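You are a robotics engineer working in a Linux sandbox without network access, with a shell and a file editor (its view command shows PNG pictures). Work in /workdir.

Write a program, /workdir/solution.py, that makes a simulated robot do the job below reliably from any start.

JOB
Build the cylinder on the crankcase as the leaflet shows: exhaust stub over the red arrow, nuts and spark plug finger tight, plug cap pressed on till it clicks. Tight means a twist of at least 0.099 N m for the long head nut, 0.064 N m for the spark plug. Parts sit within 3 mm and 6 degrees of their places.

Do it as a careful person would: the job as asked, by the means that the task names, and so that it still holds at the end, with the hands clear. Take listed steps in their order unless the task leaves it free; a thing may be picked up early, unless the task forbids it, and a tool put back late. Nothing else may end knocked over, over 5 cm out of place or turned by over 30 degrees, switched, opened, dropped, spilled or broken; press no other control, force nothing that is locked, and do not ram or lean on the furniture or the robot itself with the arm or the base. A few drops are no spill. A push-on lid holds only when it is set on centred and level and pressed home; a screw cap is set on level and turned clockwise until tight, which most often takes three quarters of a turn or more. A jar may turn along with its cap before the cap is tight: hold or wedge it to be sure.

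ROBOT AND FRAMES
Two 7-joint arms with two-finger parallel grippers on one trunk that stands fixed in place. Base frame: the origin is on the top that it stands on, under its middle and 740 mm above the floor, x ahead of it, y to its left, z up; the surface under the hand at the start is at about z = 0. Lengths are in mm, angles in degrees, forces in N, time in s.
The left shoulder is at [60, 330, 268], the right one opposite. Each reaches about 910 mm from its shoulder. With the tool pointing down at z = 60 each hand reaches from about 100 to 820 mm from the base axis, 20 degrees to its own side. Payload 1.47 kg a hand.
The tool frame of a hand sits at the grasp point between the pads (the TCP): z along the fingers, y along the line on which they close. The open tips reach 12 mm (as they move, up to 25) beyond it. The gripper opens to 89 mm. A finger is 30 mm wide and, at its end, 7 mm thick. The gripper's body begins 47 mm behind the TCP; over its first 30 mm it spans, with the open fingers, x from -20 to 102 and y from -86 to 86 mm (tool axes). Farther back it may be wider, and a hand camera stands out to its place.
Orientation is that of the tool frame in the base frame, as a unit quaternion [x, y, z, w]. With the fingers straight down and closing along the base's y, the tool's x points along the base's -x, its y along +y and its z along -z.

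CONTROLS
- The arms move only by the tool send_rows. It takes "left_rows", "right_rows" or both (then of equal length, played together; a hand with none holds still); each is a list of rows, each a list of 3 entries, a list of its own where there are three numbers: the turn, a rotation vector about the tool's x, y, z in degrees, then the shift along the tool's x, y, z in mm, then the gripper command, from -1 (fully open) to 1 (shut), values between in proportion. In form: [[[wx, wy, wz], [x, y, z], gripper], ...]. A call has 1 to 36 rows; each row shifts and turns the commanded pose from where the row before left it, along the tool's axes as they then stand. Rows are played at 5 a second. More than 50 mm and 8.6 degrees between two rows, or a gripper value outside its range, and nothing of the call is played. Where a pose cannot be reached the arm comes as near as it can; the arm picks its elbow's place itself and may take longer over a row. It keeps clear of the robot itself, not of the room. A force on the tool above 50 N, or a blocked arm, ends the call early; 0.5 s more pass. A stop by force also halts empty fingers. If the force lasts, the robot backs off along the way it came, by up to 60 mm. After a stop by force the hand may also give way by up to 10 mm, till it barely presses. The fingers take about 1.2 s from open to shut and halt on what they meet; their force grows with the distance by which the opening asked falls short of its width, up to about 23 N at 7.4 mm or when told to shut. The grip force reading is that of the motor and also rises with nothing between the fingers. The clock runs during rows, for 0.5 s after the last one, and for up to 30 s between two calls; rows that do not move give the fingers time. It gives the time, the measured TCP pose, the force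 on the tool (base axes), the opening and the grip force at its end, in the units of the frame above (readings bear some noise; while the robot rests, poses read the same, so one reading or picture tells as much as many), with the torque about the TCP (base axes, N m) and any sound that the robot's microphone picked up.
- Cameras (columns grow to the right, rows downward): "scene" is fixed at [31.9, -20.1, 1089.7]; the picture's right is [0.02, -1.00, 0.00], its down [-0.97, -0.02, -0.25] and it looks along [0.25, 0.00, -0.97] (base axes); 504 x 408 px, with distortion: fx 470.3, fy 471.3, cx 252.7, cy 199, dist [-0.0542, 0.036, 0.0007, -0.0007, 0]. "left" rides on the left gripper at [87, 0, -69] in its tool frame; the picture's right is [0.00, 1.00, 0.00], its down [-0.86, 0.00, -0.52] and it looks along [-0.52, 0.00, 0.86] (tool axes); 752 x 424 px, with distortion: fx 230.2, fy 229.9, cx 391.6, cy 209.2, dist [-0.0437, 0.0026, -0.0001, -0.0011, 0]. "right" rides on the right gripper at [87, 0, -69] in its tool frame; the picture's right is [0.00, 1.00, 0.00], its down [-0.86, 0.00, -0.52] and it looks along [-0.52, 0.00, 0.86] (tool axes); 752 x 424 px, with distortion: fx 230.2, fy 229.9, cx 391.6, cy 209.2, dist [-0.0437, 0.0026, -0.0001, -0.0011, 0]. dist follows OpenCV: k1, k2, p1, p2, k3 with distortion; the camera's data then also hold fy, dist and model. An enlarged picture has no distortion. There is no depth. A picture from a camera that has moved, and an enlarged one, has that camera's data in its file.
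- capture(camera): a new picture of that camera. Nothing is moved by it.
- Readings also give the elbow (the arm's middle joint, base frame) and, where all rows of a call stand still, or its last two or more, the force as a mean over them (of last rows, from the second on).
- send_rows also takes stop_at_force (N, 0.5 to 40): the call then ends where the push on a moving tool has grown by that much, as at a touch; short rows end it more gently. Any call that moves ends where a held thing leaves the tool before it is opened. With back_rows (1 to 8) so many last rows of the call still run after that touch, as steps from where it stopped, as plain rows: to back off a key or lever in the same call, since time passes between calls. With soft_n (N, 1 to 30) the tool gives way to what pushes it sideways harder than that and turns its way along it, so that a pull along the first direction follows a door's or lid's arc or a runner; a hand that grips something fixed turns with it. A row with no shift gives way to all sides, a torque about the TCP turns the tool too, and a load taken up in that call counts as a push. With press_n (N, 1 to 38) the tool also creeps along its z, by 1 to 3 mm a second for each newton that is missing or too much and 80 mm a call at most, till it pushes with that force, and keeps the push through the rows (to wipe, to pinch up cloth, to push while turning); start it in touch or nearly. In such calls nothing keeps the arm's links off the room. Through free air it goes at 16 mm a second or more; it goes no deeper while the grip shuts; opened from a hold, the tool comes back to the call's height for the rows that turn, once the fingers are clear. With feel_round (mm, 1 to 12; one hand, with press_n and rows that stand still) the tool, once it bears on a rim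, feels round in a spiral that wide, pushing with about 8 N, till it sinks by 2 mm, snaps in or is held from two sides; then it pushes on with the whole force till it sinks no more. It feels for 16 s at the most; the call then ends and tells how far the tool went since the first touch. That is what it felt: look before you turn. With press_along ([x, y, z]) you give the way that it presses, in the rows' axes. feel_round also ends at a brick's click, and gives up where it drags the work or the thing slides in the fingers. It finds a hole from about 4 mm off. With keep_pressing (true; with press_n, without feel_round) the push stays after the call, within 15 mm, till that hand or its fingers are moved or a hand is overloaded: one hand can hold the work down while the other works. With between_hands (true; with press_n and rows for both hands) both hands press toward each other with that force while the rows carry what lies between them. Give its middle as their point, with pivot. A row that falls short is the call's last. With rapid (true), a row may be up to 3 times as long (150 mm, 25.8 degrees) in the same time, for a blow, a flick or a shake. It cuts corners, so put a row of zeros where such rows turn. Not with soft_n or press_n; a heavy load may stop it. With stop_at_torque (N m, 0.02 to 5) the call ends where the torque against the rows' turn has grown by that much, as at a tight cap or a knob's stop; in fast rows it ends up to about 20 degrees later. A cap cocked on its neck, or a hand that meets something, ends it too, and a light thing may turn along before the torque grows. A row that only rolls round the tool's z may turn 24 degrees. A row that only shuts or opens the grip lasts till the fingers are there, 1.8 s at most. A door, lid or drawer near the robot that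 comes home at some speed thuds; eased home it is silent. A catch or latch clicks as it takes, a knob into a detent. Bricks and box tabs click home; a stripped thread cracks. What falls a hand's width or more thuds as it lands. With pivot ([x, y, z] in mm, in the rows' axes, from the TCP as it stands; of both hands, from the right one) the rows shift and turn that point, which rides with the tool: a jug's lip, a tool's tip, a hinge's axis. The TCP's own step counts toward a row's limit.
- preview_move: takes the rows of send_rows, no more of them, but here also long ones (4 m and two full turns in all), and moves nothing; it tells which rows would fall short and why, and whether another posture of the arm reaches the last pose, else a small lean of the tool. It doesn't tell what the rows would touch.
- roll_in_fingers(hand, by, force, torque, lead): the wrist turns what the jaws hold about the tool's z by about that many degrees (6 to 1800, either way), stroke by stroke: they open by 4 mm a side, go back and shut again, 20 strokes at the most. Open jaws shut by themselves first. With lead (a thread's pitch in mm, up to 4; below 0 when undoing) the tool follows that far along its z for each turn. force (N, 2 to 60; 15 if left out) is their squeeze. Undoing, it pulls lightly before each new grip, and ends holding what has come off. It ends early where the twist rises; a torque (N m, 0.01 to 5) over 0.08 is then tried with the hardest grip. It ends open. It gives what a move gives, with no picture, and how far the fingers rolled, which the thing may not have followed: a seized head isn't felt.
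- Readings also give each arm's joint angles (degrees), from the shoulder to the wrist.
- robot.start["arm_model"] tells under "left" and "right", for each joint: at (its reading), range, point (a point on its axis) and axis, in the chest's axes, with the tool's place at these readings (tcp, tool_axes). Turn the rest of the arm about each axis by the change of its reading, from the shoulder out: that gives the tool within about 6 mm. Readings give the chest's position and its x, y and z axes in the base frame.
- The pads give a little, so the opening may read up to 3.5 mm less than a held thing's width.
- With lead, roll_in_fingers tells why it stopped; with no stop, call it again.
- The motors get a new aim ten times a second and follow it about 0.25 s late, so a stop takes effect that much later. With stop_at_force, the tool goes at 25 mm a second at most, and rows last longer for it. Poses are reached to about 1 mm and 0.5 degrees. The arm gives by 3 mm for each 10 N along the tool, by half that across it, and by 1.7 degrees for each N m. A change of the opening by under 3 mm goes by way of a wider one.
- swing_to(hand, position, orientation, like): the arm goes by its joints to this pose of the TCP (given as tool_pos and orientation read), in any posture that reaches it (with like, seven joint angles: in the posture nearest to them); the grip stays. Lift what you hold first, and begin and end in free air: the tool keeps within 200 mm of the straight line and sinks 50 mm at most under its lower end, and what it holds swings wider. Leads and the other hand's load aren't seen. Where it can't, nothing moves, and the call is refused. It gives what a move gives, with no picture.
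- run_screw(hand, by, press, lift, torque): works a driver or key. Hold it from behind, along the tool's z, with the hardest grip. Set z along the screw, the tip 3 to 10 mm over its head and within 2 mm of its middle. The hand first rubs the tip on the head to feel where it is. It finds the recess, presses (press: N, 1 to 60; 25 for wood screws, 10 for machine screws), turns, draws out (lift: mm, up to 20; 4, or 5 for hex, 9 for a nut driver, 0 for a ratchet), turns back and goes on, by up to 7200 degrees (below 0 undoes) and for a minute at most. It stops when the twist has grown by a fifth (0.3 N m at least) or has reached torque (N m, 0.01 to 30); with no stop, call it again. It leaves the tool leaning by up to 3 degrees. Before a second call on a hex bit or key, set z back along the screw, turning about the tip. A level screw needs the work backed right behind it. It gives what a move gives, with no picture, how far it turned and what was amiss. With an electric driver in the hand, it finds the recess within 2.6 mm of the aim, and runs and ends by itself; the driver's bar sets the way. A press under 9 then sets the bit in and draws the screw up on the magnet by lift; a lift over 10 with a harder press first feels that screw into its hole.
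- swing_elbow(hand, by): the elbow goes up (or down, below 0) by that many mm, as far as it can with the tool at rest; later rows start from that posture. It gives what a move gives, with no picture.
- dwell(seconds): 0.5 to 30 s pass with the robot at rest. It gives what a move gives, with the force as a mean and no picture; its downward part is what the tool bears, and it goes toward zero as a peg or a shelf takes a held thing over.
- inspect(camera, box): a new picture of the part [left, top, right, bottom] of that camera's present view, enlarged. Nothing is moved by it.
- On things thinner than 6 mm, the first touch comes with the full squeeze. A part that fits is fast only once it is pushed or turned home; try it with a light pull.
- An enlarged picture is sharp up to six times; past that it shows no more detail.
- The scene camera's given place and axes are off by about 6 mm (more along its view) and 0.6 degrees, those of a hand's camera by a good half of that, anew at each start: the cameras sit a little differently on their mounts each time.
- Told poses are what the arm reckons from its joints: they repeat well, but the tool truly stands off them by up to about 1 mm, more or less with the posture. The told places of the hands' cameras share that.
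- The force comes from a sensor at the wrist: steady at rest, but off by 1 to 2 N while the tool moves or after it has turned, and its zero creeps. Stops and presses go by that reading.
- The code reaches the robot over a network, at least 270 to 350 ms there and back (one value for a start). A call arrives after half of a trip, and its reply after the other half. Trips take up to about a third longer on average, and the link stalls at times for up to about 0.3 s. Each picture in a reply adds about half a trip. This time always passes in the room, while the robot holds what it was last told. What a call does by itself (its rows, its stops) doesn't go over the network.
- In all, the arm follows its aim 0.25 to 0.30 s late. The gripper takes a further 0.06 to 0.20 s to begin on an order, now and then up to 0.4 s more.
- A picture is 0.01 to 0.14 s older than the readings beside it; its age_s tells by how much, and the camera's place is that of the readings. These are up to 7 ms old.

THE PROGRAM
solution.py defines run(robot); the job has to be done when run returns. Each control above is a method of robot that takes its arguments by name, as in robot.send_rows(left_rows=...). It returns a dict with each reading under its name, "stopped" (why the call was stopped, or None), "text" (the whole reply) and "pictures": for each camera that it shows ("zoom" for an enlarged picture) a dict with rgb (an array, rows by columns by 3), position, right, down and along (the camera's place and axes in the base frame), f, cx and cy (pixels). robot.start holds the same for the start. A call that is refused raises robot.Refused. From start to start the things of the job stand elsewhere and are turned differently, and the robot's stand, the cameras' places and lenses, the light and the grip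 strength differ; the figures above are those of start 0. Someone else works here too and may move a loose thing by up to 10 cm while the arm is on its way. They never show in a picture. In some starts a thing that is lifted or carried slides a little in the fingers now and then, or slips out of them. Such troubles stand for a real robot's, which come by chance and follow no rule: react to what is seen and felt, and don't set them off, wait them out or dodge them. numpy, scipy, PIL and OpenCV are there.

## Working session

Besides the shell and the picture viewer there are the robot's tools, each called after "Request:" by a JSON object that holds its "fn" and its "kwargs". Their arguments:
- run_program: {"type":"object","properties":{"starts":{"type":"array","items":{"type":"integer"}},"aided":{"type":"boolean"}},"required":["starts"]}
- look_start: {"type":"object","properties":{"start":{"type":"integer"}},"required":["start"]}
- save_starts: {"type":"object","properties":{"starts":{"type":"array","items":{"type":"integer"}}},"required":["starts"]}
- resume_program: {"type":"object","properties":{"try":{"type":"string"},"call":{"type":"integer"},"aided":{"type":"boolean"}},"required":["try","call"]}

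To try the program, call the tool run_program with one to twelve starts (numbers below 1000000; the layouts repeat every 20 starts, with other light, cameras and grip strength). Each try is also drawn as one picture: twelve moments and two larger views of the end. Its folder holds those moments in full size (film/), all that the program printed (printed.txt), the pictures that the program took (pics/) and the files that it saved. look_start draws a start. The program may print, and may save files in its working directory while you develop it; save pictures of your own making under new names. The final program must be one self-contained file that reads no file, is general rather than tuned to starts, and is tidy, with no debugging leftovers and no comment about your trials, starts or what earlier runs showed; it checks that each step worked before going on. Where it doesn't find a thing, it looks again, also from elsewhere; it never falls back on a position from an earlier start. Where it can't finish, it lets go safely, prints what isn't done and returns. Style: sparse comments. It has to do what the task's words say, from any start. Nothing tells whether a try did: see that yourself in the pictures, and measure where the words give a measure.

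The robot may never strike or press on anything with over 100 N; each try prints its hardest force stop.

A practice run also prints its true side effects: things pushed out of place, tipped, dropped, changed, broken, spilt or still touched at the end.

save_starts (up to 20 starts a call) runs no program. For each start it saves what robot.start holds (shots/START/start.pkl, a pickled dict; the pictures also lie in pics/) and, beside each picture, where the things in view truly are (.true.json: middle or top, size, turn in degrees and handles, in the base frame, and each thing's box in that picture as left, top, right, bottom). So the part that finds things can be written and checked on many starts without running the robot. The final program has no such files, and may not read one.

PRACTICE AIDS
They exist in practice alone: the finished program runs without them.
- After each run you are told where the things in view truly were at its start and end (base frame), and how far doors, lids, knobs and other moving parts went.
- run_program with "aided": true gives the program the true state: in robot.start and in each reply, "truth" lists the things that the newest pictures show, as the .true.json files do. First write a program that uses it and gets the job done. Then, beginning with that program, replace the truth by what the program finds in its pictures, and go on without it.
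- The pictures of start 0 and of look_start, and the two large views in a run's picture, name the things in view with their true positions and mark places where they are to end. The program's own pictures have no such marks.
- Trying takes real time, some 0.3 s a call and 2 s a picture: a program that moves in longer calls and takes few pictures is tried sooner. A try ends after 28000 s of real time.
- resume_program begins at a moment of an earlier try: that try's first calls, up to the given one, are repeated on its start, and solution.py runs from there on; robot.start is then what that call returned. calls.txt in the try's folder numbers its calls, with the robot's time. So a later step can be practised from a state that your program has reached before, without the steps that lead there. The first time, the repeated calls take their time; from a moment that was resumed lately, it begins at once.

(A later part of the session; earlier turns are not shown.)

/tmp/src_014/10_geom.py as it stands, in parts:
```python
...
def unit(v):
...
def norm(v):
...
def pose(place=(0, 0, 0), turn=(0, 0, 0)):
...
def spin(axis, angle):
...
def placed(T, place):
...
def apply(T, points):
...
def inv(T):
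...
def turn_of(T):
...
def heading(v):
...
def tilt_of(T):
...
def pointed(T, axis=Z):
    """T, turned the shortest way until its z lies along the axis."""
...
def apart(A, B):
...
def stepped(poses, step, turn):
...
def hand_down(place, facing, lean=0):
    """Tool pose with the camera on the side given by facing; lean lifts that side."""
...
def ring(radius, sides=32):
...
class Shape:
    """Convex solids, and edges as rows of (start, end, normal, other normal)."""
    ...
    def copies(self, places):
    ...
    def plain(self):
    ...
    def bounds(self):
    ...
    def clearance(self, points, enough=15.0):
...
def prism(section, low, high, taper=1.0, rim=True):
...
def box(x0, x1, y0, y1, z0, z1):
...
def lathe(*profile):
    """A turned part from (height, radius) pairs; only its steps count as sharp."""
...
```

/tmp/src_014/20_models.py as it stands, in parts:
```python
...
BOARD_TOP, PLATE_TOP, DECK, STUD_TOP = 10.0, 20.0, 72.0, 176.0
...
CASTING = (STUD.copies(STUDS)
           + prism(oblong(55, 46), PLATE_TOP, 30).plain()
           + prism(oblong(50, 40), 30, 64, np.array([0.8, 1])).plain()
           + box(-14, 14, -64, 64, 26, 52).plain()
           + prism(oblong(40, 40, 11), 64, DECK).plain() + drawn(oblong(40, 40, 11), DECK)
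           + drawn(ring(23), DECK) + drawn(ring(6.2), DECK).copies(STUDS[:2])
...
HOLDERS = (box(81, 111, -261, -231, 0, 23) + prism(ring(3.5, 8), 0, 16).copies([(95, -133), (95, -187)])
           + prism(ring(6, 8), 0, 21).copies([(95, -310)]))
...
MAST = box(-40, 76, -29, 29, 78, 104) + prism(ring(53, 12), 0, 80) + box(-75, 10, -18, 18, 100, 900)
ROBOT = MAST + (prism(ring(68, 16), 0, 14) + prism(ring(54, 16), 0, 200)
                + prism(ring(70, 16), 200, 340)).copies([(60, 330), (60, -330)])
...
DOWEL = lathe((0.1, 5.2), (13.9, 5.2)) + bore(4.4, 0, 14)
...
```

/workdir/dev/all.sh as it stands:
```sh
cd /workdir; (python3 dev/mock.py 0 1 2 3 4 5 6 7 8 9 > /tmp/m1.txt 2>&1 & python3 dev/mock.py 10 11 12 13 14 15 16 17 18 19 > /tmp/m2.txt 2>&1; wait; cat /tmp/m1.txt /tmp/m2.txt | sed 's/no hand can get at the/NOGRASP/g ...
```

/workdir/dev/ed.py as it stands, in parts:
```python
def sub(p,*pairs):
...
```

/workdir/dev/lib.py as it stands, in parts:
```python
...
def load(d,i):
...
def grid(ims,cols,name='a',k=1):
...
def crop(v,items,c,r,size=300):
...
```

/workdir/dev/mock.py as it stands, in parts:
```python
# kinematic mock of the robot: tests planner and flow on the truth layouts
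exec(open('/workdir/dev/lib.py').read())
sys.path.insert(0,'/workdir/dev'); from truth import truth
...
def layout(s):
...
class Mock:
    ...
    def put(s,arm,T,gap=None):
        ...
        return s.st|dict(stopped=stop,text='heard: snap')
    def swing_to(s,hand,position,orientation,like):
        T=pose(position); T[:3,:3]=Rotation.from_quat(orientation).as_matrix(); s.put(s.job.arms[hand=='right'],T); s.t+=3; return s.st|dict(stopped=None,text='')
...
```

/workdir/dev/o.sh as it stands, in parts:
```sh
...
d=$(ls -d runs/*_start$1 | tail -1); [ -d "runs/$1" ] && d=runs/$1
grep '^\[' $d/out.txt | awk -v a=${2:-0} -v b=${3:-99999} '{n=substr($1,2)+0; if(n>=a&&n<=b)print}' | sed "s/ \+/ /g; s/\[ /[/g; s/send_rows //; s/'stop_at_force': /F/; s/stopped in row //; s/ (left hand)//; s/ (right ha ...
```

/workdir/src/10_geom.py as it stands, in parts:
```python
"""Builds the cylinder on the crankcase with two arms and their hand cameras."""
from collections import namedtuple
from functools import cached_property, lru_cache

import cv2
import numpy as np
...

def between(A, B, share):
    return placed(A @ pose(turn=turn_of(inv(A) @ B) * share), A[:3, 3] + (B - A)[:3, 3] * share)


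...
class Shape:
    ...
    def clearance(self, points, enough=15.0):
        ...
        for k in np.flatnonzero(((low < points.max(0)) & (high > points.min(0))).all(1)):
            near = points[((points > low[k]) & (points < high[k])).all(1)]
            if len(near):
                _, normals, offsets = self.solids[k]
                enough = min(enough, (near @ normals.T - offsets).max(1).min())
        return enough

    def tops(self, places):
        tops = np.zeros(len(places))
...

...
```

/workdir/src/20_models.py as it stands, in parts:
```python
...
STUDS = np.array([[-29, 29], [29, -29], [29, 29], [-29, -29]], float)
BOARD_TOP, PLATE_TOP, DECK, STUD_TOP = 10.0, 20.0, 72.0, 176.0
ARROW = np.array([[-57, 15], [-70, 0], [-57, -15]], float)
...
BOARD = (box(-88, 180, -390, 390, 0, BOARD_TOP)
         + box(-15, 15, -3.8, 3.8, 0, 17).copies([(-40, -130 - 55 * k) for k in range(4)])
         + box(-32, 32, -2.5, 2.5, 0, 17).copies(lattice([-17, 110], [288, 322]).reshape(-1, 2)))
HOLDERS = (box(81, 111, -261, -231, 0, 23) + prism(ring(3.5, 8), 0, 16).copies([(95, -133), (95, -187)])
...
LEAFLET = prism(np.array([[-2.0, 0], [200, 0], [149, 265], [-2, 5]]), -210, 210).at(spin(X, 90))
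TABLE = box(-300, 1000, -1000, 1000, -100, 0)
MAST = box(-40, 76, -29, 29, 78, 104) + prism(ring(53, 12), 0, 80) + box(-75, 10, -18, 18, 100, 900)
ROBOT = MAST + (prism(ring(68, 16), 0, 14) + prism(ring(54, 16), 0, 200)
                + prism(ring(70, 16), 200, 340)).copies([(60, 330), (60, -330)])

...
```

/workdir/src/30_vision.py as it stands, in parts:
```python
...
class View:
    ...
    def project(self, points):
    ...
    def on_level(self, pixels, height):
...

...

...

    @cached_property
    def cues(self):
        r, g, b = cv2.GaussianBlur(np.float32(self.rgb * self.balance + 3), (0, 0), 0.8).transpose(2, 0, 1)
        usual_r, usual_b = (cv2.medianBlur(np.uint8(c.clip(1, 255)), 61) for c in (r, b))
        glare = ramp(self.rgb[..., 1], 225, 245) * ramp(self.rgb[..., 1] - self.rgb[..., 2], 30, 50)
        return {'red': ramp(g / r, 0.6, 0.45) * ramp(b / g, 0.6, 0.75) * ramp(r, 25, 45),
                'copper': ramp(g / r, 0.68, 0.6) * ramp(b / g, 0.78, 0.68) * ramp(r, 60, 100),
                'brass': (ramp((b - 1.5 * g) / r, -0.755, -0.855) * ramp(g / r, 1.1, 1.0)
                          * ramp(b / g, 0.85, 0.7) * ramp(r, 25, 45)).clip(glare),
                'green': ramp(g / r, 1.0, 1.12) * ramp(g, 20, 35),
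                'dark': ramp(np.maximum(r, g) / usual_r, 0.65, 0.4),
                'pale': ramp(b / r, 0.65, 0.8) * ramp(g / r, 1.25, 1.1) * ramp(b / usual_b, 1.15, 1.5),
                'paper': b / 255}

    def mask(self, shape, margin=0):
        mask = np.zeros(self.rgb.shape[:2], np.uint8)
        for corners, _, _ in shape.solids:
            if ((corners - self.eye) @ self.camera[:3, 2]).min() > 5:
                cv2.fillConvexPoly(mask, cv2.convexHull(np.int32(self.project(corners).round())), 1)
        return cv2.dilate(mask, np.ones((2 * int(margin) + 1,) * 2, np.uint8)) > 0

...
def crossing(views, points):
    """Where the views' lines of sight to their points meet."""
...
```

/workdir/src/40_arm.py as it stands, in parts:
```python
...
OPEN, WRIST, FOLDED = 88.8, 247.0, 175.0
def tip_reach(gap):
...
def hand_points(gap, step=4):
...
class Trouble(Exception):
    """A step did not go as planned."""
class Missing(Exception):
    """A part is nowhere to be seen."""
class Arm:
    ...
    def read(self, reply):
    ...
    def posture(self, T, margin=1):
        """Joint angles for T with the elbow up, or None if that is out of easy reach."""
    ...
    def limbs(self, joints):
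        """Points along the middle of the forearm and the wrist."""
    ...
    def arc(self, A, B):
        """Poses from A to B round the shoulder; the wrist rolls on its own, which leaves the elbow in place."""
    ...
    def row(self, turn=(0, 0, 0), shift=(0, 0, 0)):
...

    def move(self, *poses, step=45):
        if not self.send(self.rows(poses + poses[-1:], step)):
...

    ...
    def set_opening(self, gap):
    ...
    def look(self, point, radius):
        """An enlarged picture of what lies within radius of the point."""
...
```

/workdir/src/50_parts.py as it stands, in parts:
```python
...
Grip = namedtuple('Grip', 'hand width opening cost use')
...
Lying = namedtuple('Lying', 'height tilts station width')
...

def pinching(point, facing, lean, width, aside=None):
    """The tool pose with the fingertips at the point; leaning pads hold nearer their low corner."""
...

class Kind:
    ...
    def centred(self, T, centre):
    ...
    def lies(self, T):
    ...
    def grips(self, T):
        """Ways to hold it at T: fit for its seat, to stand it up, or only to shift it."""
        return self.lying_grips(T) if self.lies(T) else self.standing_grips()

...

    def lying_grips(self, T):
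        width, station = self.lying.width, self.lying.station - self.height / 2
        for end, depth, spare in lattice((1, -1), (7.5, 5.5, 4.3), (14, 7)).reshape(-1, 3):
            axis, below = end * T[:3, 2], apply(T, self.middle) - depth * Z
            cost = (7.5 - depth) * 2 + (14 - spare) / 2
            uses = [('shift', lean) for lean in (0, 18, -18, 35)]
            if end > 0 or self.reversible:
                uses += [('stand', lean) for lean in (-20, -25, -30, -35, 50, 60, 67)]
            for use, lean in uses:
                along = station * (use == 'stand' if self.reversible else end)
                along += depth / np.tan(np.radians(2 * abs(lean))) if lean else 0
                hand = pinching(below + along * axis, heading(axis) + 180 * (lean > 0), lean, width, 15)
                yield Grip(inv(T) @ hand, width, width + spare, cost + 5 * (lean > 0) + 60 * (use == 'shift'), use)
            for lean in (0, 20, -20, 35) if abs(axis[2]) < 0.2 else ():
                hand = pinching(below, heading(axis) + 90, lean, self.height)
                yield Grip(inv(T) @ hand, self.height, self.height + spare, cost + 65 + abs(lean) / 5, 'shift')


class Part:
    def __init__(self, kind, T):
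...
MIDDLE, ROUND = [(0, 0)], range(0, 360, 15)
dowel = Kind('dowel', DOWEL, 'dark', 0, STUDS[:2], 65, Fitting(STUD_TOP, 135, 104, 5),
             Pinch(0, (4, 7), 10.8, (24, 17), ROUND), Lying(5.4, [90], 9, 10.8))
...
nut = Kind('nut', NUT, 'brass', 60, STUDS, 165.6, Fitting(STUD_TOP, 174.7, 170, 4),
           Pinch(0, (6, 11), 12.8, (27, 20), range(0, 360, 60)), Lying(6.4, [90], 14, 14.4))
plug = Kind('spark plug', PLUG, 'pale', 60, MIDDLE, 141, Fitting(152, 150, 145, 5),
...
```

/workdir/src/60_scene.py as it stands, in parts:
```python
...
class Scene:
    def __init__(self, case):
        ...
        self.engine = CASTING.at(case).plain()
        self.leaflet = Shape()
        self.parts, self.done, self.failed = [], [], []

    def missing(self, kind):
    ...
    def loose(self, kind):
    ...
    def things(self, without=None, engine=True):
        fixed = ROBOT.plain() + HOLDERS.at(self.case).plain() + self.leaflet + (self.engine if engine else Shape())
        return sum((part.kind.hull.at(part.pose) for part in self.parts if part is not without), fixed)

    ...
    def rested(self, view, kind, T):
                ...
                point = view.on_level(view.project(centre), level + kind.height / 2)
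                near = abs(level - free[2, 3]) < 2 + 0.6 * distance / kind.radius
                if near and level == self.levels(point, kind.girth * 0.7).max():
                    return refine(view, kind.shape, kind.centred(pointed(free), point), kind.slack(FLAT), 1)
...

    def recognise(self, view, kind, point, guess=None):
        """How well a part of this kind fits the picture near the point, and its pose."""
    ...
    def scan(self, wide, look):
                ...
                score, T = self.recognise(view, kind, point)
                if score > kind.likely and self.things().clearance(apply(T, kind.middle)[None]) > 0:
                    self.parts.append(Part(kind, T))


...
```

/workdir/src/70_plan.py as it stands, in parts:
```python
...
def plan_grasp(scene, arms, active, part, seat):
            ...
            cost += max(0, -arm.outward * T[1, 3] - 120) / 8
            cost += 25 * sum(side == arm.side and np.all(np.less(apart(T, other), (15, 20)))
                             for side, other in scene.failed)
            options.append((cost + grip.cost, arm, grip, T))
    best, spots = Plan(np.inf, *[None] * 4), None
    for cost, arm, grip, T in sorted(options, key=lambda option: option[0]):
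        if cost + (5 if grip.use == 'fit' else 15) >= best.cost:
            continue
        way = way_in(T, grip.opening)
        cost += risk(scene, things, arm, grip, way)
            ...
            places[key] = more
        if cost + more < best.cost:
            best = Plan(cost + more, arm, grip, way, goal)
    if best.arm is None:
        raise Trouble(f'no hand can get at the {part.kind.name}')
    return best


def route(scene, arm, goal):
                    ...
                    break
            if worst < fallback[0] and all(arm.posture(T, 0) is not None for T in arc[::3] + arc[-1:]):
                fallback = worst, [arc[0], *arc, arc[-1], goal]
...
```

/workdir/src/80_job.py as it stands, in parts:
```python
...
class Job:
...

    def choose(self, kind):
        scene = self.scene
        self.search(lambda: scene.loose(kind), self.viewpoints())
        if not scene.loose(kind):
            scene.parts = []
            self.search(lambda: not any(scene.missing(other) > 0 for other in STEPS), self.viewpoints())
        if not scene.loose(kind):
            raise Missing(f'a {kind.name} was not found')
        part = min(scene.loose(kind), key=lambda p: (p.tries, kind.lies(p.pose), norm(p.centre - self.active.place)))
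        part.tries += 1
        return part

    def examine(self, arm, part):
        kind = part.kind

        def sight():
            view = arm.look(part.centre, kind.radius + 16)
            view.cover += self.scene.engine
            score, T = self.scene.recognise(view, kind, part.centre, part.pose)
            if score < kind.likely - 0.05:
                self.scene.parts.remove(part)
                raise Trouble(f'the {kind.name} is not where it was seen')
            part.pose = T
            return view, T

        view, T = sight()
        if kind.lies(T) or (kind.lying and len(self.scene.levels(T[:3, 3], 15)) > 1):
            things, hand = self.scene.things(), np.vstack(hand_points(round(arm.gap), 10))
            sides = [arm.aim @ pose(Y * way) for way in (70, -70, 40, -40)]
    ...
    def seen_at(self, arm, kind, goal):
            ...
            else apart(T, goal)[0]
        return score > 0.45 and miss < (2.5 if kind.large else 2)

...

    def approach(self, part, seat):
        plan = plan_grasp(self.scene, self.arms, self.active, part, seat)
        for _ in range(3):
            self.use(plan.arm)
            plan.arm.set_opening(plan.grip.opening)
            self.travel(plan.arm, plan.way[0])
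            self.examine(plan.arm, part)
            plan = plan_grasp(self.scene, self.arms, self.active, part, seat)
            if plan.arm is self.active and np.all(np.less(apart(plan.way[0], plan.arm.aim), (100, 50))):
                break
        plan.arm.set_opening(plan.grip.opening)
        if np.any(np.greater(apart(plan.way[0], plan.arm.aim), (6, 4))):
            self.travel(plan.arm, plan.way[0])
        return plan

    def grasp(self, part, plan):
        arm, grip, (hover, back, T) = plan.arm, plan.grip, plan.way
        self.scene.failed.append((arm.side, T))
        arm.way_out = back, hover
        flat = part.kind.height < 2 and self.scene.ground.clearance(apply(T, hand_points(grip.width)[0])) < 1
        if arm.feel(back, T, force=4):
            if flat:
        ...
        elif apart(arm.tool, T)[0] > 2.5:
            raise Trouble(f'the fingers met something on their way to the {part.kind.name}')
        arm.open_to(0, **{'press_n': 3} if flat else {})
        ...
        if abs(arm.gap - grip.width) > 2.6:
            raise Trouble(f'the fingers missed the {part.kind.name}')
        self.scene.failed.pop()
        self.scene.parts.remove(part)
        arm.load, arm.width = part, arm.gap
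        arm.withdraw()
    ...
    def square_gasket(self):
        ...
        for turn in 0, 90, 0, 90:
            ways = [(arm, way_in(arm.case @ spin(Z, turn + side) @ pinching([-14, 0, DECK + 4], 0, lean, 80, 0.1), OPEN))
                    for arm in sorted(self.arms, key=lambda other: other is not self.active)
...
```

View /workdir/view/a.png

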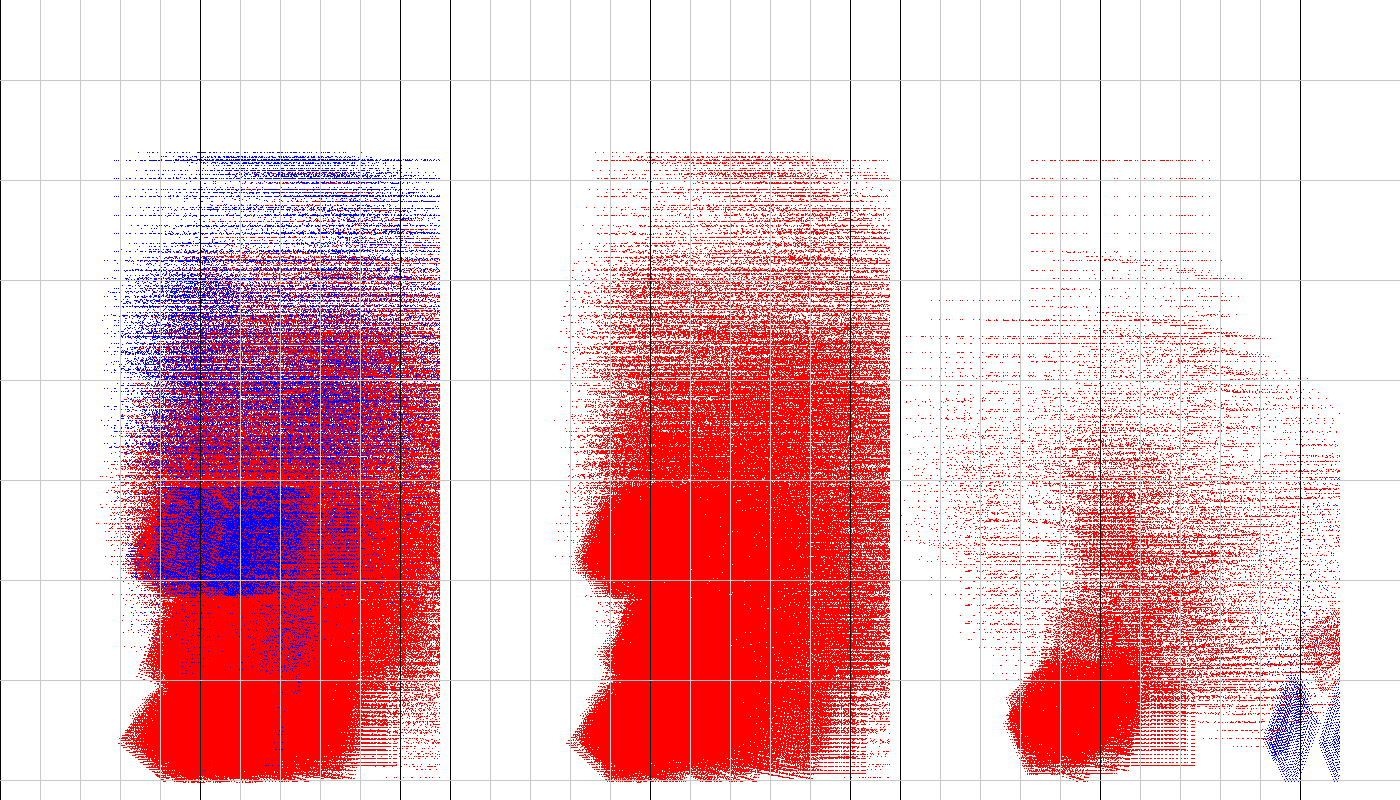

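```bash
cd /workdir
cat > /tmp/a.py <<'E'
exec(open('/workdir/dev/lib.py').read())
import re
ims=[]
for d in sorted(glob.glob('runs/014_*'))+['runs/018_start57']:
    n=0;cur=None
    for l in open(d+'/out.txt'):
        if '==' in l: cur=l.split()[3]; n+=1
        m=re.search(r'check v(\d+) (\w+) ([\d.]+)',l)
        if m and cur=='dowel':
            v=load(d,int(m[1])); g=v.case@dowel.seats[n-1]; v.cover+=CASTING.at(v.case).plain()
            im=crop(v,[(DOWEL,g)],apply(g,10*Z),16,240); cv2.putText(im,m[3],(5,15),0,.5,(0,0,255),1); ims.append(im)
grid(ims,5)
E
python3 /tmp/a.py
```

```text
(no output)
```

View /workdir/view/a.png

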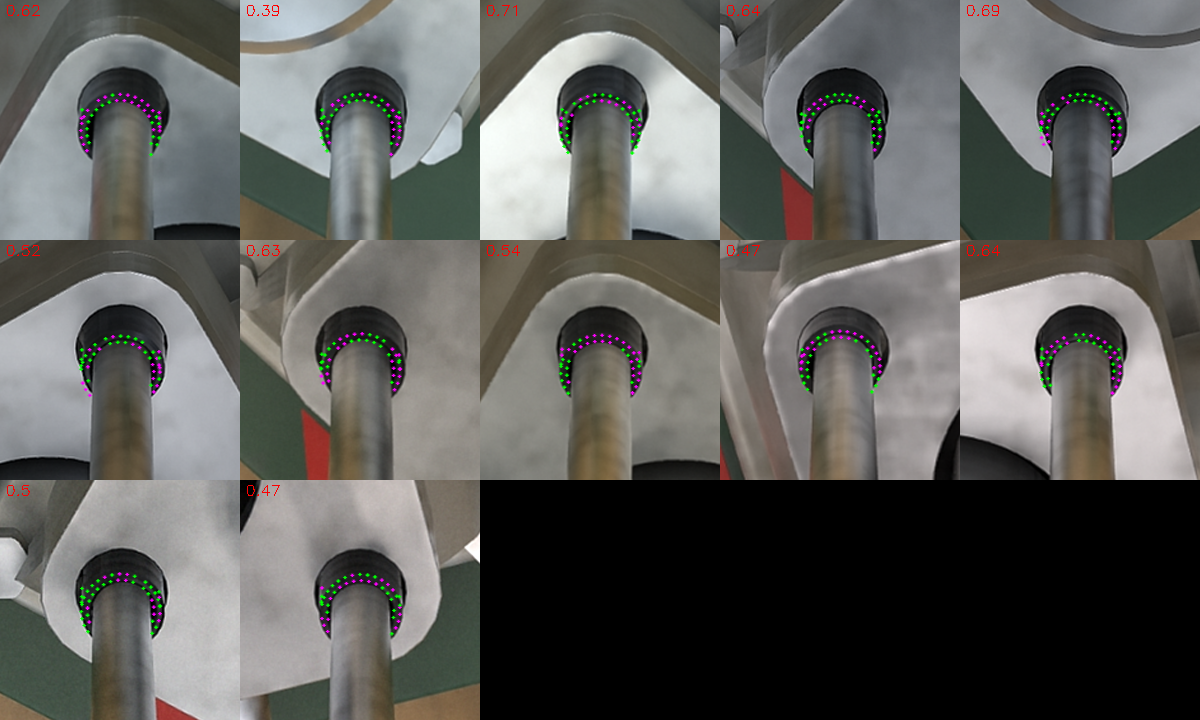

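```bash
cd /workdir && python3 - <<'E'
exec(open('dev/ed.py').read())
sub('20','''TABLE = box(-300, 1000, -1000, 1000, -100, 0)
''','''WALL_AND_BINS = box(435, 600, -900, 900, 0, 900) + box(-330, 210, -900, -560, 0, 110) + box(-115, 205, 475, 800, 0, 110)
TABLE = box(-300, 1000, -1000, 1000, -100, 0)
''','''ROBOT = MAST + (prism(ring(68, 16), 0, 14) + prism(ring(54, 16), 0, 200)
                + prism(ring(70, 16), 200, 340)).copies([(60, 330), (60, -330)])''',
'''ROBOT = MAST + lathe((0, 68), (14, 68), (30, 77), (90, 77), (130, 64), (340, 66)).copies([(60, 330), (60, -330)])''')
put('50','pinching','''
def pinching(point, facing, lean, width, aside=0):
    """The tool pose with the fingertips at the point, shifted aside along their edge."""
    return hand_down(point, facing, lean) @ pose([aside, 0, -tip_reach(width)])
''')
sub('50',"else self.standing_grips()","else self.standing_grips")
put('50','standing_grips','''
    @cached_property
    def standing_grips(self):
        offset, heights, width, openings, turns = self.pinch
        leans = (0, 20, -20, -30, 35, -37, 45) if self.lying else (0, 10, -10, 20, -20)
        stances = [(lean, 3 * np.sign(lean) + 0.22 * lean, (40 + abs(lean) / 5) * bool(lean)) for lean in leans]
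        if not self.large:
            stances += [(0, 9, 18), (0, -9, 18)]
        if self.lying:
            stances += [(15, -9, 55), (-15, 9, 55), (-24, 0, 55)]
        grips = []
        for lean, aside, awkward in stances:
            use = 'stand' if lean and self.lying else 'fit'
            for turn, side, height, opening in product(turns if use == 'fit' else ROUND, (90, -90) if offset else [0],
                                                       heights, openings):
                hand = spin(Z, turn) @ pinching([offset, 0, height], side, lean, width, aside)
                cost = awkward + 4 * heights.index(height) + 3 * openings.index(opening) + 8 * (turn not in turns)
                grips.append(Grip(hand, width, opening, cost, use))
        return grips
''')
put('50','lying_grips','''
    def lying_grips(self, T):
        width, station = self.lying.width, self.lying.station - self.height / 2
        for end, depth, spare, slide in product((1, -1), (7.5, 5.5, 4.3), (14, 7), (0, 1, -1)):
            axis, below = end * T[:3, 2], apply(T, self.middle) - depth * Z
            cost = (7.5 - depth) * 2 + (14 - spare) / 2 + 12 * abs(slide)
            uses = [('shift', lean) for lean in (0, 18, -18, 35)]
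            if end > 0 or self.reversible:
                uses += [('stand', lean) for lean in (-20, -25, -30, -35, 50, 60, 67)]
            for use, lean in uses:
                along = station * (use == 'stand' if self.reversible else end)
                along += depth / np.tan(np.radians(2 * abs(lean))) + 4 * slide if lean else 11 * slide
                hand = pinching(below + along * axis, heading(axis) + 180 * (lean > 0), lean, width, 15 * np.sign(lean))
                yield Grip(inv(T) @ hand, width, width + spare, cost + 5 * (lean > 0) + 60 * (use == 'shift'), use)
            for lean in (0, 20, -20, 35) if abs(axis[2]) < 0.2 else ():
                aside = 3 * np.sign(lean) + 0.22 * lean + (5 if lean else 11) * slide
                hand = pinching(below, heading(axis) + 90, lean, self.height, aside)
                yield Grip(inv(T) @ hand, self.height, self.height + spare, cost + 65 + abs(lean) / 5, 'shift')
''')
sub('10',"from functools import cached_property, lru_cache\n","from functools import cached_property, lru_cache\nfrom itertools import product\n")
sub('50',"Lying(6.4, [90], 14, 14.4)","Lying(6.5, [90], 14, 14.8)")
sub('20',"BOARD_TOP, PLATE_TOP, DECK, STUD_TOP = 10.0, 20.0, 72.0, 176.0","BOARD_TOP, RAIL_TOP, PLATE_TOP, DECK, STUD_TOP = 10.0, 17.0, 20.0, 72.0, 176.0",
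"-3.8, 3.8, 0, 17)","-3.8, 3.8, 0, RAIL_TOP)","-2.5, 2.5, 0, 17)","-2.5, 2.5, 0, RAIL_TOP)")
sub('60',"""        self.leaflet = Shape()
        self.parts, self.done, self.failed = [], [], []""","""        self.room, self.leaflet = WALL_AND_BINS.at(case).plain(), Shape()
        self.parts, self.done, self.failed, self.barred = [], [], [], []""",
"""        fixed = ROBOT.plain() + HOLDERS.at(self.case).plain() + self.leaflet + (self.engine if engine else Shape())
""","""        fixed = (ROBOT + HOLDERS.at(self.case) + self.room + self.leaflet + (self.engine if engine else Shape())).plain()
""",
"""                if score > kind.likely and self.things().clearance(apply(T, kind.middle)[None]) > 0:
                    self.parts.append(Part(kind, T))
""","""                if score > kind.likely and self.may_rest(kind, apply(T, kind.middle)):
                    self.parts.append(Part(kind, T))

    def may_rest(self, kind, centre):
        on_rail = self.levels(centre, 0)[0] == RAIL_TOP
        return self.things().clearance(centre[None]) > 0 and not (on_rail and kind.lying)
""")
put('70','risk','''
def free_posture(scene, arm, T, margin=1):
    joints = arm.posture(T, margin)
    tall = MAST + scene.engine + scene.leaflet + scene.room
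    return None if joints is None or tall.clearance(arm.limbs(joints), 60) < 55 else joints


def risk(scene, things, arm, grip, way):
    """Zero for a way with room to spare; endless for one that collides or is out of reach."""
    fingers, body = hand_points(grip.opening)
    pads, knuckles = (apply(way[-1], points) for points in hand_points(grip.width))
    floor, side, bulk = scene.ground.clearance(pads), things.clearance(pads), scene.ground.clearance(knuckles)
    for T in stepped(way[::-1], 18, 90):
        tips = apply(T, fingers)
        side = min(side, things.clearance(tips, 6), scene.ground.side_clearance(tips, 6))
        bulk = min(bulk, things.clearance(apply(T, body)))
        if floor < -0.3 or side < 0.7 or bulk < 2:
            return np.inf
    for T in way[0], way[-1]:
        joints = free_posture(scene, arm, T)
        if joints is None:
            return np.inf
    return 10 * max(0, 1 - floor) + 4 * max(0, 5 - side) + 15 - bulk + 2 * max(0, joints[3] - 164)
''')
sub('10','''    def tops(self, places):''','''    def side_clearance(self, points, enough):
        """The room between the points and the walls of those solids that rise above them."""
        for top, (_, normals, offsets) in zip(self.bounds[:, 1, 2], self.solids):
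            low = points[points[:, 2] < top - 0.5]
            enough = (low @ normals[:-2].T - offsets[:-2]).max(1).min(initial=enough)
        return enough

    def tops(self, places):''')
sub('70',"all(arm.posture(T, 0) is not None for T in arc[::3] + arc[-1:])","all(free_posture(scene, arm, T, 0) is not None for T in arc[::3] + arc[-1:])",
'''            cost += 25 * sum(side == arm.side and np.all(np.less(apart(T, other), (15, 20)))
                             for side, other in scene.failed)
''','''            cost += sum(penalty for tried, U, penalty in scene.failed if tried is arm and near(T, U, 15, 20))
''',
'''        if cost + (5 if grip.use == 'fit' else 15) >= best.cost:
            continue
''','''        if cost + (5 if grip.use == 'fit' else 15) >= best.cost or any(
                tried is arm and near(T, U, 3, 4) for tried, U in scene.barred):
            continue
''',
'''        if cost + more < best.cost:
            best = Plan(cost + more, arm, grip, way, goal)
''','''        if cost + more < best.cost:
            cramped = ROBOT.clearance(apply(T, [0 * Z, -WRIST * Z]), 130) < 130
            if cramped and arm is active and not arm.reaches(way, grip.opening):
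                scene.barred.append((arm, T))
            else:
                best = Plan(cost + more, arm, grip, way, goal)
''')
sub('10','''def between(A, B, share):''','''def near(A, B, distance, angle):
    return norm((A - B)[:3, 3]) < distance and apart(A, B)[1] < angle


def between(A, B, share):''',"""            near = points[((points > low[k]) & (points < high[k])).all(1)]
            if len(near):""","""            close = points[((points > low[k]) & (points < high[k])).all(1)]
            if len(close):""","(near @ normals.T","(close @ normals.T")
sub('60',"""                near = abs(level""","""                close = abs(level""","if near and level","if close and level")
sub('40','''    def move(self, *poses, step=45):''','''    def reaches(self, way, opening):
        """Whether the robot would let the hand go down this way."""
        high = [placed(T, [*T[:2, 3], 270]) for T in (self.aim, way[0])]
        poses = [self.aim, *self.arc(*high)[:-1:3], *way]
        changes = [inv(A) @ B for A, B in zip(poses, poses[1:])]
        rows = [self.row(turn_of(change), change[:3, 3])[:2] + [1 - 2 * opening / OPEN] for change in changes]
        text = self.robot.preview_move(**{self.side + '_rows': rows})['text']
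        return all(int(row) <= len(rows) - len(way) for row in re.findall(r'\\d+', text.split('(')[0]))

    def move(self, *poses, step=45):''')
sub('10','from collections import namedtuple','import re\nfrom collections import namedtuple')
put('80','choose','''
    def choose(self, kind):
        scene = self.scene
        self.search(lambda: scene.missing(kind) <= 0, self.viewpoints())
        if not scene.loose(kind):
            scene.parts = []
            self.search(lambda: not any(scene.missing(other) > 0 for other in STEPS), self.viewpoints())
        if not scene.loose(kind):
            raise Missing(f'a {kind.name} was not found')
        part = min(scene.loose(kind), key=lambda p: (p.tries, kind.lies(p.pose), norm(p.centre - self.active.place)))
        part.tries += 1
        return part

    def sight(self, arm, part):
        view = arm.look(part.centre, part.kind.radius + 16)
        view.cover += self.scene.engine
        score, T = self.scene.recognise(view, part.kind, part.centre, part.pose)
        if score < part.kind.likely - 0.05:
            self.scene.parts.remove(part)
            raise Trouble(f'the {part.kind.name} is not where it was seen')
        part.pose = T
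        return view, T
''')
put('80','examine','''
    def examine(self, arm, part):
        """Looks at the part from close by, and from a second place where one view leaves doubt."""
        kind, scene = part.kind, self.scene
        view, T = self.sight(arm, part)
        if kind is barrel and stub_shows(view, T) < 0.5:
            self.travel(arm, hand_down([*part.centre[:2], 300], heading(arm.aim[:3, 0])) @ pose(-40 * X))
            _, U = self.sight(arm, part)
            part.pose = min((T @ spin(Z, yaw) for yaw in range(0, 360, 90)), key=lambda V: apart(U, V)[1])
        elif kind.lies(T) or (kind.lying and len(scene.levels(T[:3, 3], 15)) > 1):
            things, hand = scene.things(), np.vstack(hand_points(round(arm.gap), 10))
            sides = [arm.aim @ pose(Y * way) for way in (70, -70, 40, -40)]
            self.travel(arm, max(sides, key=lambda S: things.clearance(apply(S, hand), 40)
                                 - 100 * (free_posture(scene, arm, S) is None) + apart(S, arm.aim)[0] / 2))
            part.pose = scene.triangulated(kind, *zip((view, T), self.sight(arm, part)))
''')
sub('60','''    def recognise(self''','''    def triangulated(self, kind, views, poses):
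        """The pose that two views agree on, laid on the surface below if it rests flat there."""
        T, U = poses
        if kind.reversible and T[:3, 2] @ U[:3, 2] < 0:
            T = T @ pose(2 * kind.middle, 180 * X)
        foot, centre, top = (crossing(views, [apply(V, k * kind.middle) for V in (T, U)]) for k in range(3))
        height = kind.height / 2
        if kind.lies(U):
            flat, height = apply(spin(Z, heading(U[:3, 2])) @ spin(Y, kind.lying.tilts[0]), Z), kind.lying.height
            if min(abs(axis[2] - flat[2]) for axis in (unit(top - foot), U[:3, 2])) * kind.height > 4.5:
                return kind.centred(pointed(U, top - foot), centre)
            U = pointed(U, flat)
        level = min(self.levels(centre, 9), key=lambda z: abs(z + height - centre[2]))
        places = [view.on_level(view.project(centre), level + height) for view in views]
        return kind.centred(U, np.mean(places, 0))

    def recognise(self''')
put('80','approach','''
    def approach(self, part, seat):
        """Ends over the part, with a grasp planned from a close look."""
        examined = 0
        for _ in range(8):
            plan = plan_grasp(self.scene, self.arms, self.active, part, seat)
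            arm, hover = plan.arm, plan.way[0]
            if arm is not self.active:
                self.use(arm)
                examined = 0
                continue
            settled = examined > 1 or (examined and near(hover, arm.aim, 100, 50))
            arm.set_opening(plan.grip.opening)
            if not (settled and near(hover, arm.aim, 6, 4)):
                self.travel(arm, hover)
            if settled:
                return plan
            self.examine(arm, part)
            examined += 1
        raise Trouble(f'no grasp was found for the {part.kind.name}')
''')
sub('80',"""        self.scene.failed.append((arm.side, T))
""","","""        self.scene.failed.pop()
        self.scene.parts.remove(part)
""","",
"""        arm.way_out = back, hover
        flat =""","""        arm.way_out = back, hover
        self.scene.parts.remove(part)
        flat =""",
"""            raise Trouble(f'the fingers met""","""            self.scene.failed.append((arm, T, 80))
            raise Trouble(f'the fingers met""",
"""            raise Trouble(f'the fingers missed""","""            self.scene.failed.append((arm, T, 25))
            raise Trouble(f'the fingers missed""",
"return score > 0.45 and miss","return score > kind.likely - 0.15 and miss",
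"0, lean, 80, 0.1)","0, lean, 80)")
sub('dev/mock.py',"    def swing_to(","    def preview_move(s,**k): s.t+=.4; return dict(text='every row is in reach')\n    def swing_to(")
E
cat > dev/mkscene.py <<'E'
import pickle,glob,sys
for d in sys.argv[1:]:
    f=min(glob.glob(d+'/state*.pkl'),key=lambda f:int(f.split('state')[1][:-4])); s=pickle.load(open(f,'rb')); n=int(d.split('start')[1])%20
    pickle.dump((s['case'],s['leaflet'],s['parts']),open(f'/workdir/dev/scene{n}.pkl','wb')); print(n,len(s['parts']))
E
python3 dev/mkscene.py runs/018_start{42,46,51,59}; cat dev/t8.py; sed -i 's/j.seen_at=lambda a,k,g:.*/j.seen_at=lambda *a:True/' dev/mock.py; time sh dev/all.sh
```

```text
2 16
6 16
11 16
19 16
import sys; A=sys.argv; sys.argv=A[:1]
exec(open('/workdir/dev/mock.py').read())
def why(scene,things,arm,grip,way):
    fingers, body = hand_points(grip.opening)
    pads, knuckles = (apply(way[-1], points) for points in hand_points(grip.width))
    o=[scene.ground.clearance(pads), things.clearance(pads), scene.ground.clearance(knuckles)]
    W=stepped(way[::-1], 18, 90)
    o+=[min(things.clearance(apply(T,fingers)) for T in W),min(things.clearance(apply(T,body)) for T in W)]
    for T in way[0],way[-1]:
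        j=arm.posture(T); o.append(-1 if j is None else things.clearance(arm.limbs(j),99))
    return np.array(o).round(1),arm.posture(way[0],0),arm.posture(way[-1],0)
if __name__=='__main__':
  n=int(A[1]); r=Mock(n); j=r.job=Job(r); sc=j.scene=layout(n); print(j.arms[0].limits)
  for a in j.arms: a.case=sc.case
  k=eval(A[2]); part=sc.loose(k)[int(A[3])]; print(ps(part.pose))
  for kk in STEPS[:STEPS.index(k)]:
    sc.parts=[p for p in sc.parts if p.kind is not kk]; [sc.add(kk,s) for s in kk.seats]
  th=sc.things(part)
  for g in list(k.grips(part.pose)):
    if g.cost<=float(A[4]):
      for a in j.arms:
        T=part.pose@g.hand; w=way_in(T,g.opening); y=why(sc,th,a,g,w)
        print(a.side[0],round(heading(T[:3,0])),round(180-tilt_of(T)),y[0],None if y[1] is None else y[1].round(),round(risk(sc,th,a,g,w),1),round(seat_for(sc,a,k,k.seats[0],inv(g.hand),T)[0],1))
0 sim 917 cpu 39 d:r8 d:r33 g:r26 barr:r1 g:l1 head:r5 l3 l9 l16 l23 n:l0 n:l27 n:lstand35/61 n:l0 n:rstand24/29 n:r6 plug:l1 cap:l7 []
1 sim 850 cpu 37 d:r8 d:rstand20/44 d:r8 g:r16 barr:r4 g:l1 head:r0 l9 l16 l23 l55 n:l19 n:l13 n:l17 n:r1 plug:r3 cap:r0 []
2 sim 908 cpu 35 d:r20 d:l36 g:r22 barr:r1 g:l1 head:r5 r9 l10 l17 l26 n:l9 n:l9 n:r0 n:rstand37/65 n:r4 plug:r3 cap:rstand20/58 cap:r3 []
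3 sim 871 cpu 31 d:r8 d:r9 g:l49 barr:l1 g:l1 head:r16 r4 r4 r10 l13 n:r6 n:r1 n:r4 n:rstand50/28 n:r1 plug:r3 cap:l18 []
4 sim 821 cpu 28 d:r8 d:r8 g:l49 barr:l2 g:l1 head:r19 r0 r0 r11 l16 n:l4 n:l1 n:l3 n:l23 plug:l2 cap:r0 []
5 sim 938 cpu 31 d:r8 d:l36 g:r25 barr:r7 g:l1 head:r7 l3 l9 l16 l23 n:lstand19/51 n:l4 n:l12 n:l19 n:rstand19/53 n:r0 plug:l12 cap:r0 []
6 sim 857 cpu 33 d:l19 d:l8 g:r28 barr:r2 g:l1 head:r12 r0 r10 l10 l17 n:l13 n:r7 n:r1 n:r3 plug:r3 cap:r0 []
7 sim 949 cpu 40 d:r19 d:l15 g:r28 barr:r8 g:l1 head:r11 r0 r10 l10 l17 n:l9 n:l11 n:r0 n:rstand35/55 n:r0 plug:rshift18/72 plug:rstand35/6 plug:r11 cap:r0 []
8 sim 882 cpu 29 d:r41 d:l9 g:r25 barr:r1 g:l1 head:r7 l3 l9 l16 l23 n:l38 n:l1 n:l14 n:rstand19/48 n:r0 plug:r3 cap:r6 []
9 sim 945 cpu 36 d:r12 d:r8 g:r28 barr:r5 g:l1 head:l10 l0 l3 l10 l22 n:l16 n:r0 n:rstand50/26 n:r2 n:rstand35/36 n:r0 plug:l23 cap:rshift35/83 cap:rstand25/5 cap:r0 []
10 sim 812 cpu 30 d:r9 d:r41 g:r28 barr:r12 g:l1 head:l5 l0 l3 l10 l17 n:l5 n:l21 n:l16 n:r6 plug:r3 cap:l21 []
11 sim 780 cpu 34 d:l30 d:l8 g:r28 barr:r8 g:l1 head:r13 r0 r10 l11 l22 n:r28 n:r3 n:r6 !!NOGRASP nut plug:l20 cap:l13 []
12 sim 845 cpu 25 d:r8 d:r8 g:r25 barr:r1 g:l1 head:r5 l3 l9 l16 l23 n:l1 n:l9 n:l10 n:l2 plug:r0 cap:rstand19/58 cap:r0 []
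13 sim 903 cpu 27 d:r27 d:r11 g:r28 barr:r13 g:l1 head:r14 r0 r10 l10 l17 n:l4 n:l2 n:l12 n:r0 plug:r8 cap:lshift18/90 cap:lstand35/7 cap:l0 []
14 sim 808 cpu 26 d:r34 d:r8 g:r22 barr:r2 g:l1 head:l1 l3 l9 l16 l28 n:l10 n:l2 n:l16 n:r2 plug:l22 cap:l0 []
15 sim 888 cpu 38 d:rstand35/58 d:r9 d:l28 g:r28 barr:r10 g:l1 head:r11 r0 r10 l10 l17 n:l7 n:l1 n:l10 n:r7 plug:r2 cap:r5 []
16 sim 914 cpu 35 d:rstand37/61 d:r8 !!NOGRASP dowel g:r26 barr:r3 g:l1 head:r5 l10 l16 l22 l27 n:l9 n:l8 n:rstand20/49 n:r0 n:r3 plug:r3 cap:rshift0/87 cap:rstand35/1 cap:r0 []
17 sim 950 cpu 48 d:r8 d:lstand24/82 d:l8 g:r29 barr:r8 g:l1 head:r11 r0 r10 l10 l17 n:l0 n:l1 n:r6 n:l31 plug:lshift0/75 plug:lstand35/1 plug:l1 cap:l0 []
18 sim 838 cpu 30 d:r8 d:r8 g:r28 barr:r8 g:l1 head:r12 r0 r10 l10 l17 n:l0 n:l2 n:r11 n:l9 plug:l9 cap:l0 []
19 sim 749 cpu 37 d:r14 d:r8 g:r16 barr:r0 g:l1 head:r0 l9 l16 l23 l65 n:l13 n:l7 n:r18 !!NOGRASP nut plug:r9 cap:rstand19/56 cap:r0 []
real	5m40.430s
user	11m3.254s
sys	0m0.230s
```

```bash
cd /workdir && cat > dev/t8.py <<'E'
# t8.py layout kind x y : nearest misses of the grasp planner
import sys; A=sys.argv; sys.argv=A[:1]
exec(open('/workdir/dev/mock.py').read())
def why(scene,things,arm,grip,way):
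    fingers, body = hand_points(grip.opening)
    pads, knuckles = (apply(way[-1], points) for points in hand_points(grip.width))
    W=stepped(way[::-1], 18, 90)
    o=[scene.ground.clearance(pads)+.3, min(things.clearance(pads),*(things.clearance(apply(T,fingers)) for T in W))-.7, min(scene.ground.side_clearance(apply(T,fingers),9) for T in W)-.7,
       min(scene.ground.clearance(knuckles),*(things.clearance(apply(T,body)) for T in W))-2]
    return np.array(o)
def report(sc,j,part,top=8):
  th=sc.things(part); rows=[]; k=part.kind
  for g in list(k.grips(part.pose)):
      T=part.pose@g.hand; w=way_in(T,g.opening); y=why(sc,th,None,g,w); rows.append((-y.clip(max=0).sum()+g.cost/1000,y,g,w))
  rows.sort(key=lambda r:r[0]); seen=set(); spots=sc.free_spots(part)
  for d,y,g,w in rows:
      T=w[-1]; key=(g.use,round(heading(T[:3,0])/30),round(180-tilt_of(T)))
      if key in seen: continue
      seen.add(key); rs=[]
      for a in j.arms:
          r=''.join('ok' if free_posture(sc,a,U) is not None else 'LIMB' if a.posture(U) is not None else 'MARG' if a.posture(U,0) is not None else 'X' for U in (w[0],T))
          rs.append(r+(' spot%.0f'%spot_for(sc,th,a,part,g,spots)[0] if r=='okok' and g.use!='fit' else ''))
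      print(g.use,T[:3,3].round(),'face',round(heading(T[:3,0])),'lean',round((180-tilt_of(T))*np.sign(T[2,0])),'op',g.opening,'fl/side/edge/bulk',y.round(1),*rs)
      if len(seen)>=top: break
if __name__=='__main__':
  n=int(A[1]); r=Mock(n); j=r.job=Job(r); sc=j.scene=layout(n)
  for a in j.arms: a.case=sc.case
  k=eval(A[2]); part=min(sc.loose(k),key=lambda p:norm(p.centre[:2]-[float(A[3]),float(A[4])])); print(n,part.centre,part.pose[:3,2])
  for kk in STEPS[:STEPS.index(k)]:
    sc.parts=[p for p in sc.parts if p.kind is not kk]; [sc.add(kk,s) for s in kk.seats]
  sc.parts=[p for p in sc.parts if p.kind is not k or p is part]
  report(sc,j,part)
E
python3 dev/t8.py 11 nut 198 -146 & python3 dev/t8.py 19 nut 190 -390 > /tmp/b.txt; wait; cat /tmp/b.txt; python3 dev/t8.py 16 dowel 112 -264
```

```text
11 [ 196.78 -145.55    5.7 ] [ 0.72  0.69 -0.02]
shift [ 197. -146.   29.] face -136 lean 35 op 21.8 fl/side/edge/bulk [ 0.5 14.3  0.6  6.6] okLIMB XX
shift [ 189. -153.   25.] face -136 lean 0 op 21.8 fl/side/edge/bulk [ 0.7 14.3 -0.6  2.7] okok spot9 MARGX
shift [ 189. -153.   25.] face 44 lean 0 op 21.8 fl/side/edge/bulk [ 0.7 14.3 -0.6  2.7] okok spot3 MARGX
shift [ 193. -149.   30.] face 44 lean -18 op 21.8 fl/side/edge/bulk [ 1.7 14.3 -0.8 13. ] okok spot3 okok spot1
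shift [ 193. -149.   30.] face -136 lean 18 op 21.8 fl/side/edge/bulk [ 1.7 14.3 -0.8 13. ] okok spot9 MARGX
stand [ 197. -145.   30.] face 44 lean -25 op 21.8 fl/side/edge/bulk [ 0.9 14.3 -2.6  0.7] okok spotinf okok spotinf
shift [ 198. -147.   31.] face 134 lean 35 op 27.0 fl/side/edge/bulk [ 0.9 10.6 -2.7  1. ] okMARG okok spot1
shift [ 189. -138.   25.] face 134 lean 0 op 27.0 fl/side/edge/bulk [ 0.5 14.3 -2.7 13. ] okok spot3 MARGX
19 [ 190.15 -389.85    5.93] [ 0.98  0.19 -0.  ]
shift [ 179. -392.   25.] face 11 lean 0 op 28.8 fl/side/edge/bulk [0.7 7.6 8.3 1. ] XX XX
shift [ 188. -379.   27.] face 101 lean 0 op 27.0 fl/side/edge/bulk [-0.1 14.3 -1.7  1.1] XX XX
shift [ 188. -379.   27.] face -79 lean 0 op 27.0 fl/side/edge/bulk [-0.1 14.3 -1.7  1.1] XMARG XX
shift [ 190. -387.   29.] face 101 lean 20 op 27.0 fl/side/edge/bulk [ 1.  -0.7 -2.  -3.6] XX okX
shift [ 190. -387.   29.] face -79 lean -20 op 27.0 fl/side/edge/bulk [ 1.  -0.7 -2.  -3.6] XX okX
stand [ 209. -386.   26.] face -169 lean 60 op 21.8 fl/side/edge/bulk [-0.3  0.1 -2.  -4. ] XX MARGX
stand [ 203. -387.   25.] face -169 lean 67 op 21.8 fl/side/edge/bulk [ 0.8  0.1  2.6 -6.7] XX MARGX
stand [ 202. -388.   28.] face -169 lean 50 op 21.8 fl/side/edge/bulk [ 0.7  0.1  4.1 -7. ] XX MARGMARG
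16 [ 114.01 -266.21    7.  ] [ 0. -0.  1.]
stand [ 121. -259.   30.] face 45 lean -24 op 24 fl/side/edge/bulk [ 1.2 -0.2  8.3  4.3] okok spot0 okX
stand [ 123. -261.   30.] face 30 lean -24 op 17 fl/side/edge/bulk [ 1.2 -3.1  8.3  0.4] okok spot0 okX
stand [ 117. -256.   30.] face 75 lean -24 op 17 fl/side/edge/bulk [ 1.2 -3.9  8.3 -1.2] okMARG okX
stand [ 125. -256.   29.] face 45 lean -15 op 24 fl/side/edge/bulk [ 1.1  3.8  8.3 -6.4] okok spot0 XX
stand [ 117. -263.   30.] face 45 lean -30 op 24 fl/side/edge/bulk [ 1.6 -6.8  8.3  3.5] okok spot0 okX
stand [ 117. -261.   34.] face 60 lean -37 op 24 fl/side/edge/bulk [ 5.  -8.   8.3  1.7] okok spot2 okMARG
stand [ 116. -260.   34.] face 75 lean -37 op 17 fl/side/edge/bulk [ 5.  -8.4  8.3 -0.1] okMARG okMARG
stand [ 119. -263.   34.] face 30 lean -37 op 24 fl/side/edge/bulk [ 5.  -8.   8.3 -0.9] okok spot1 okMARG
```

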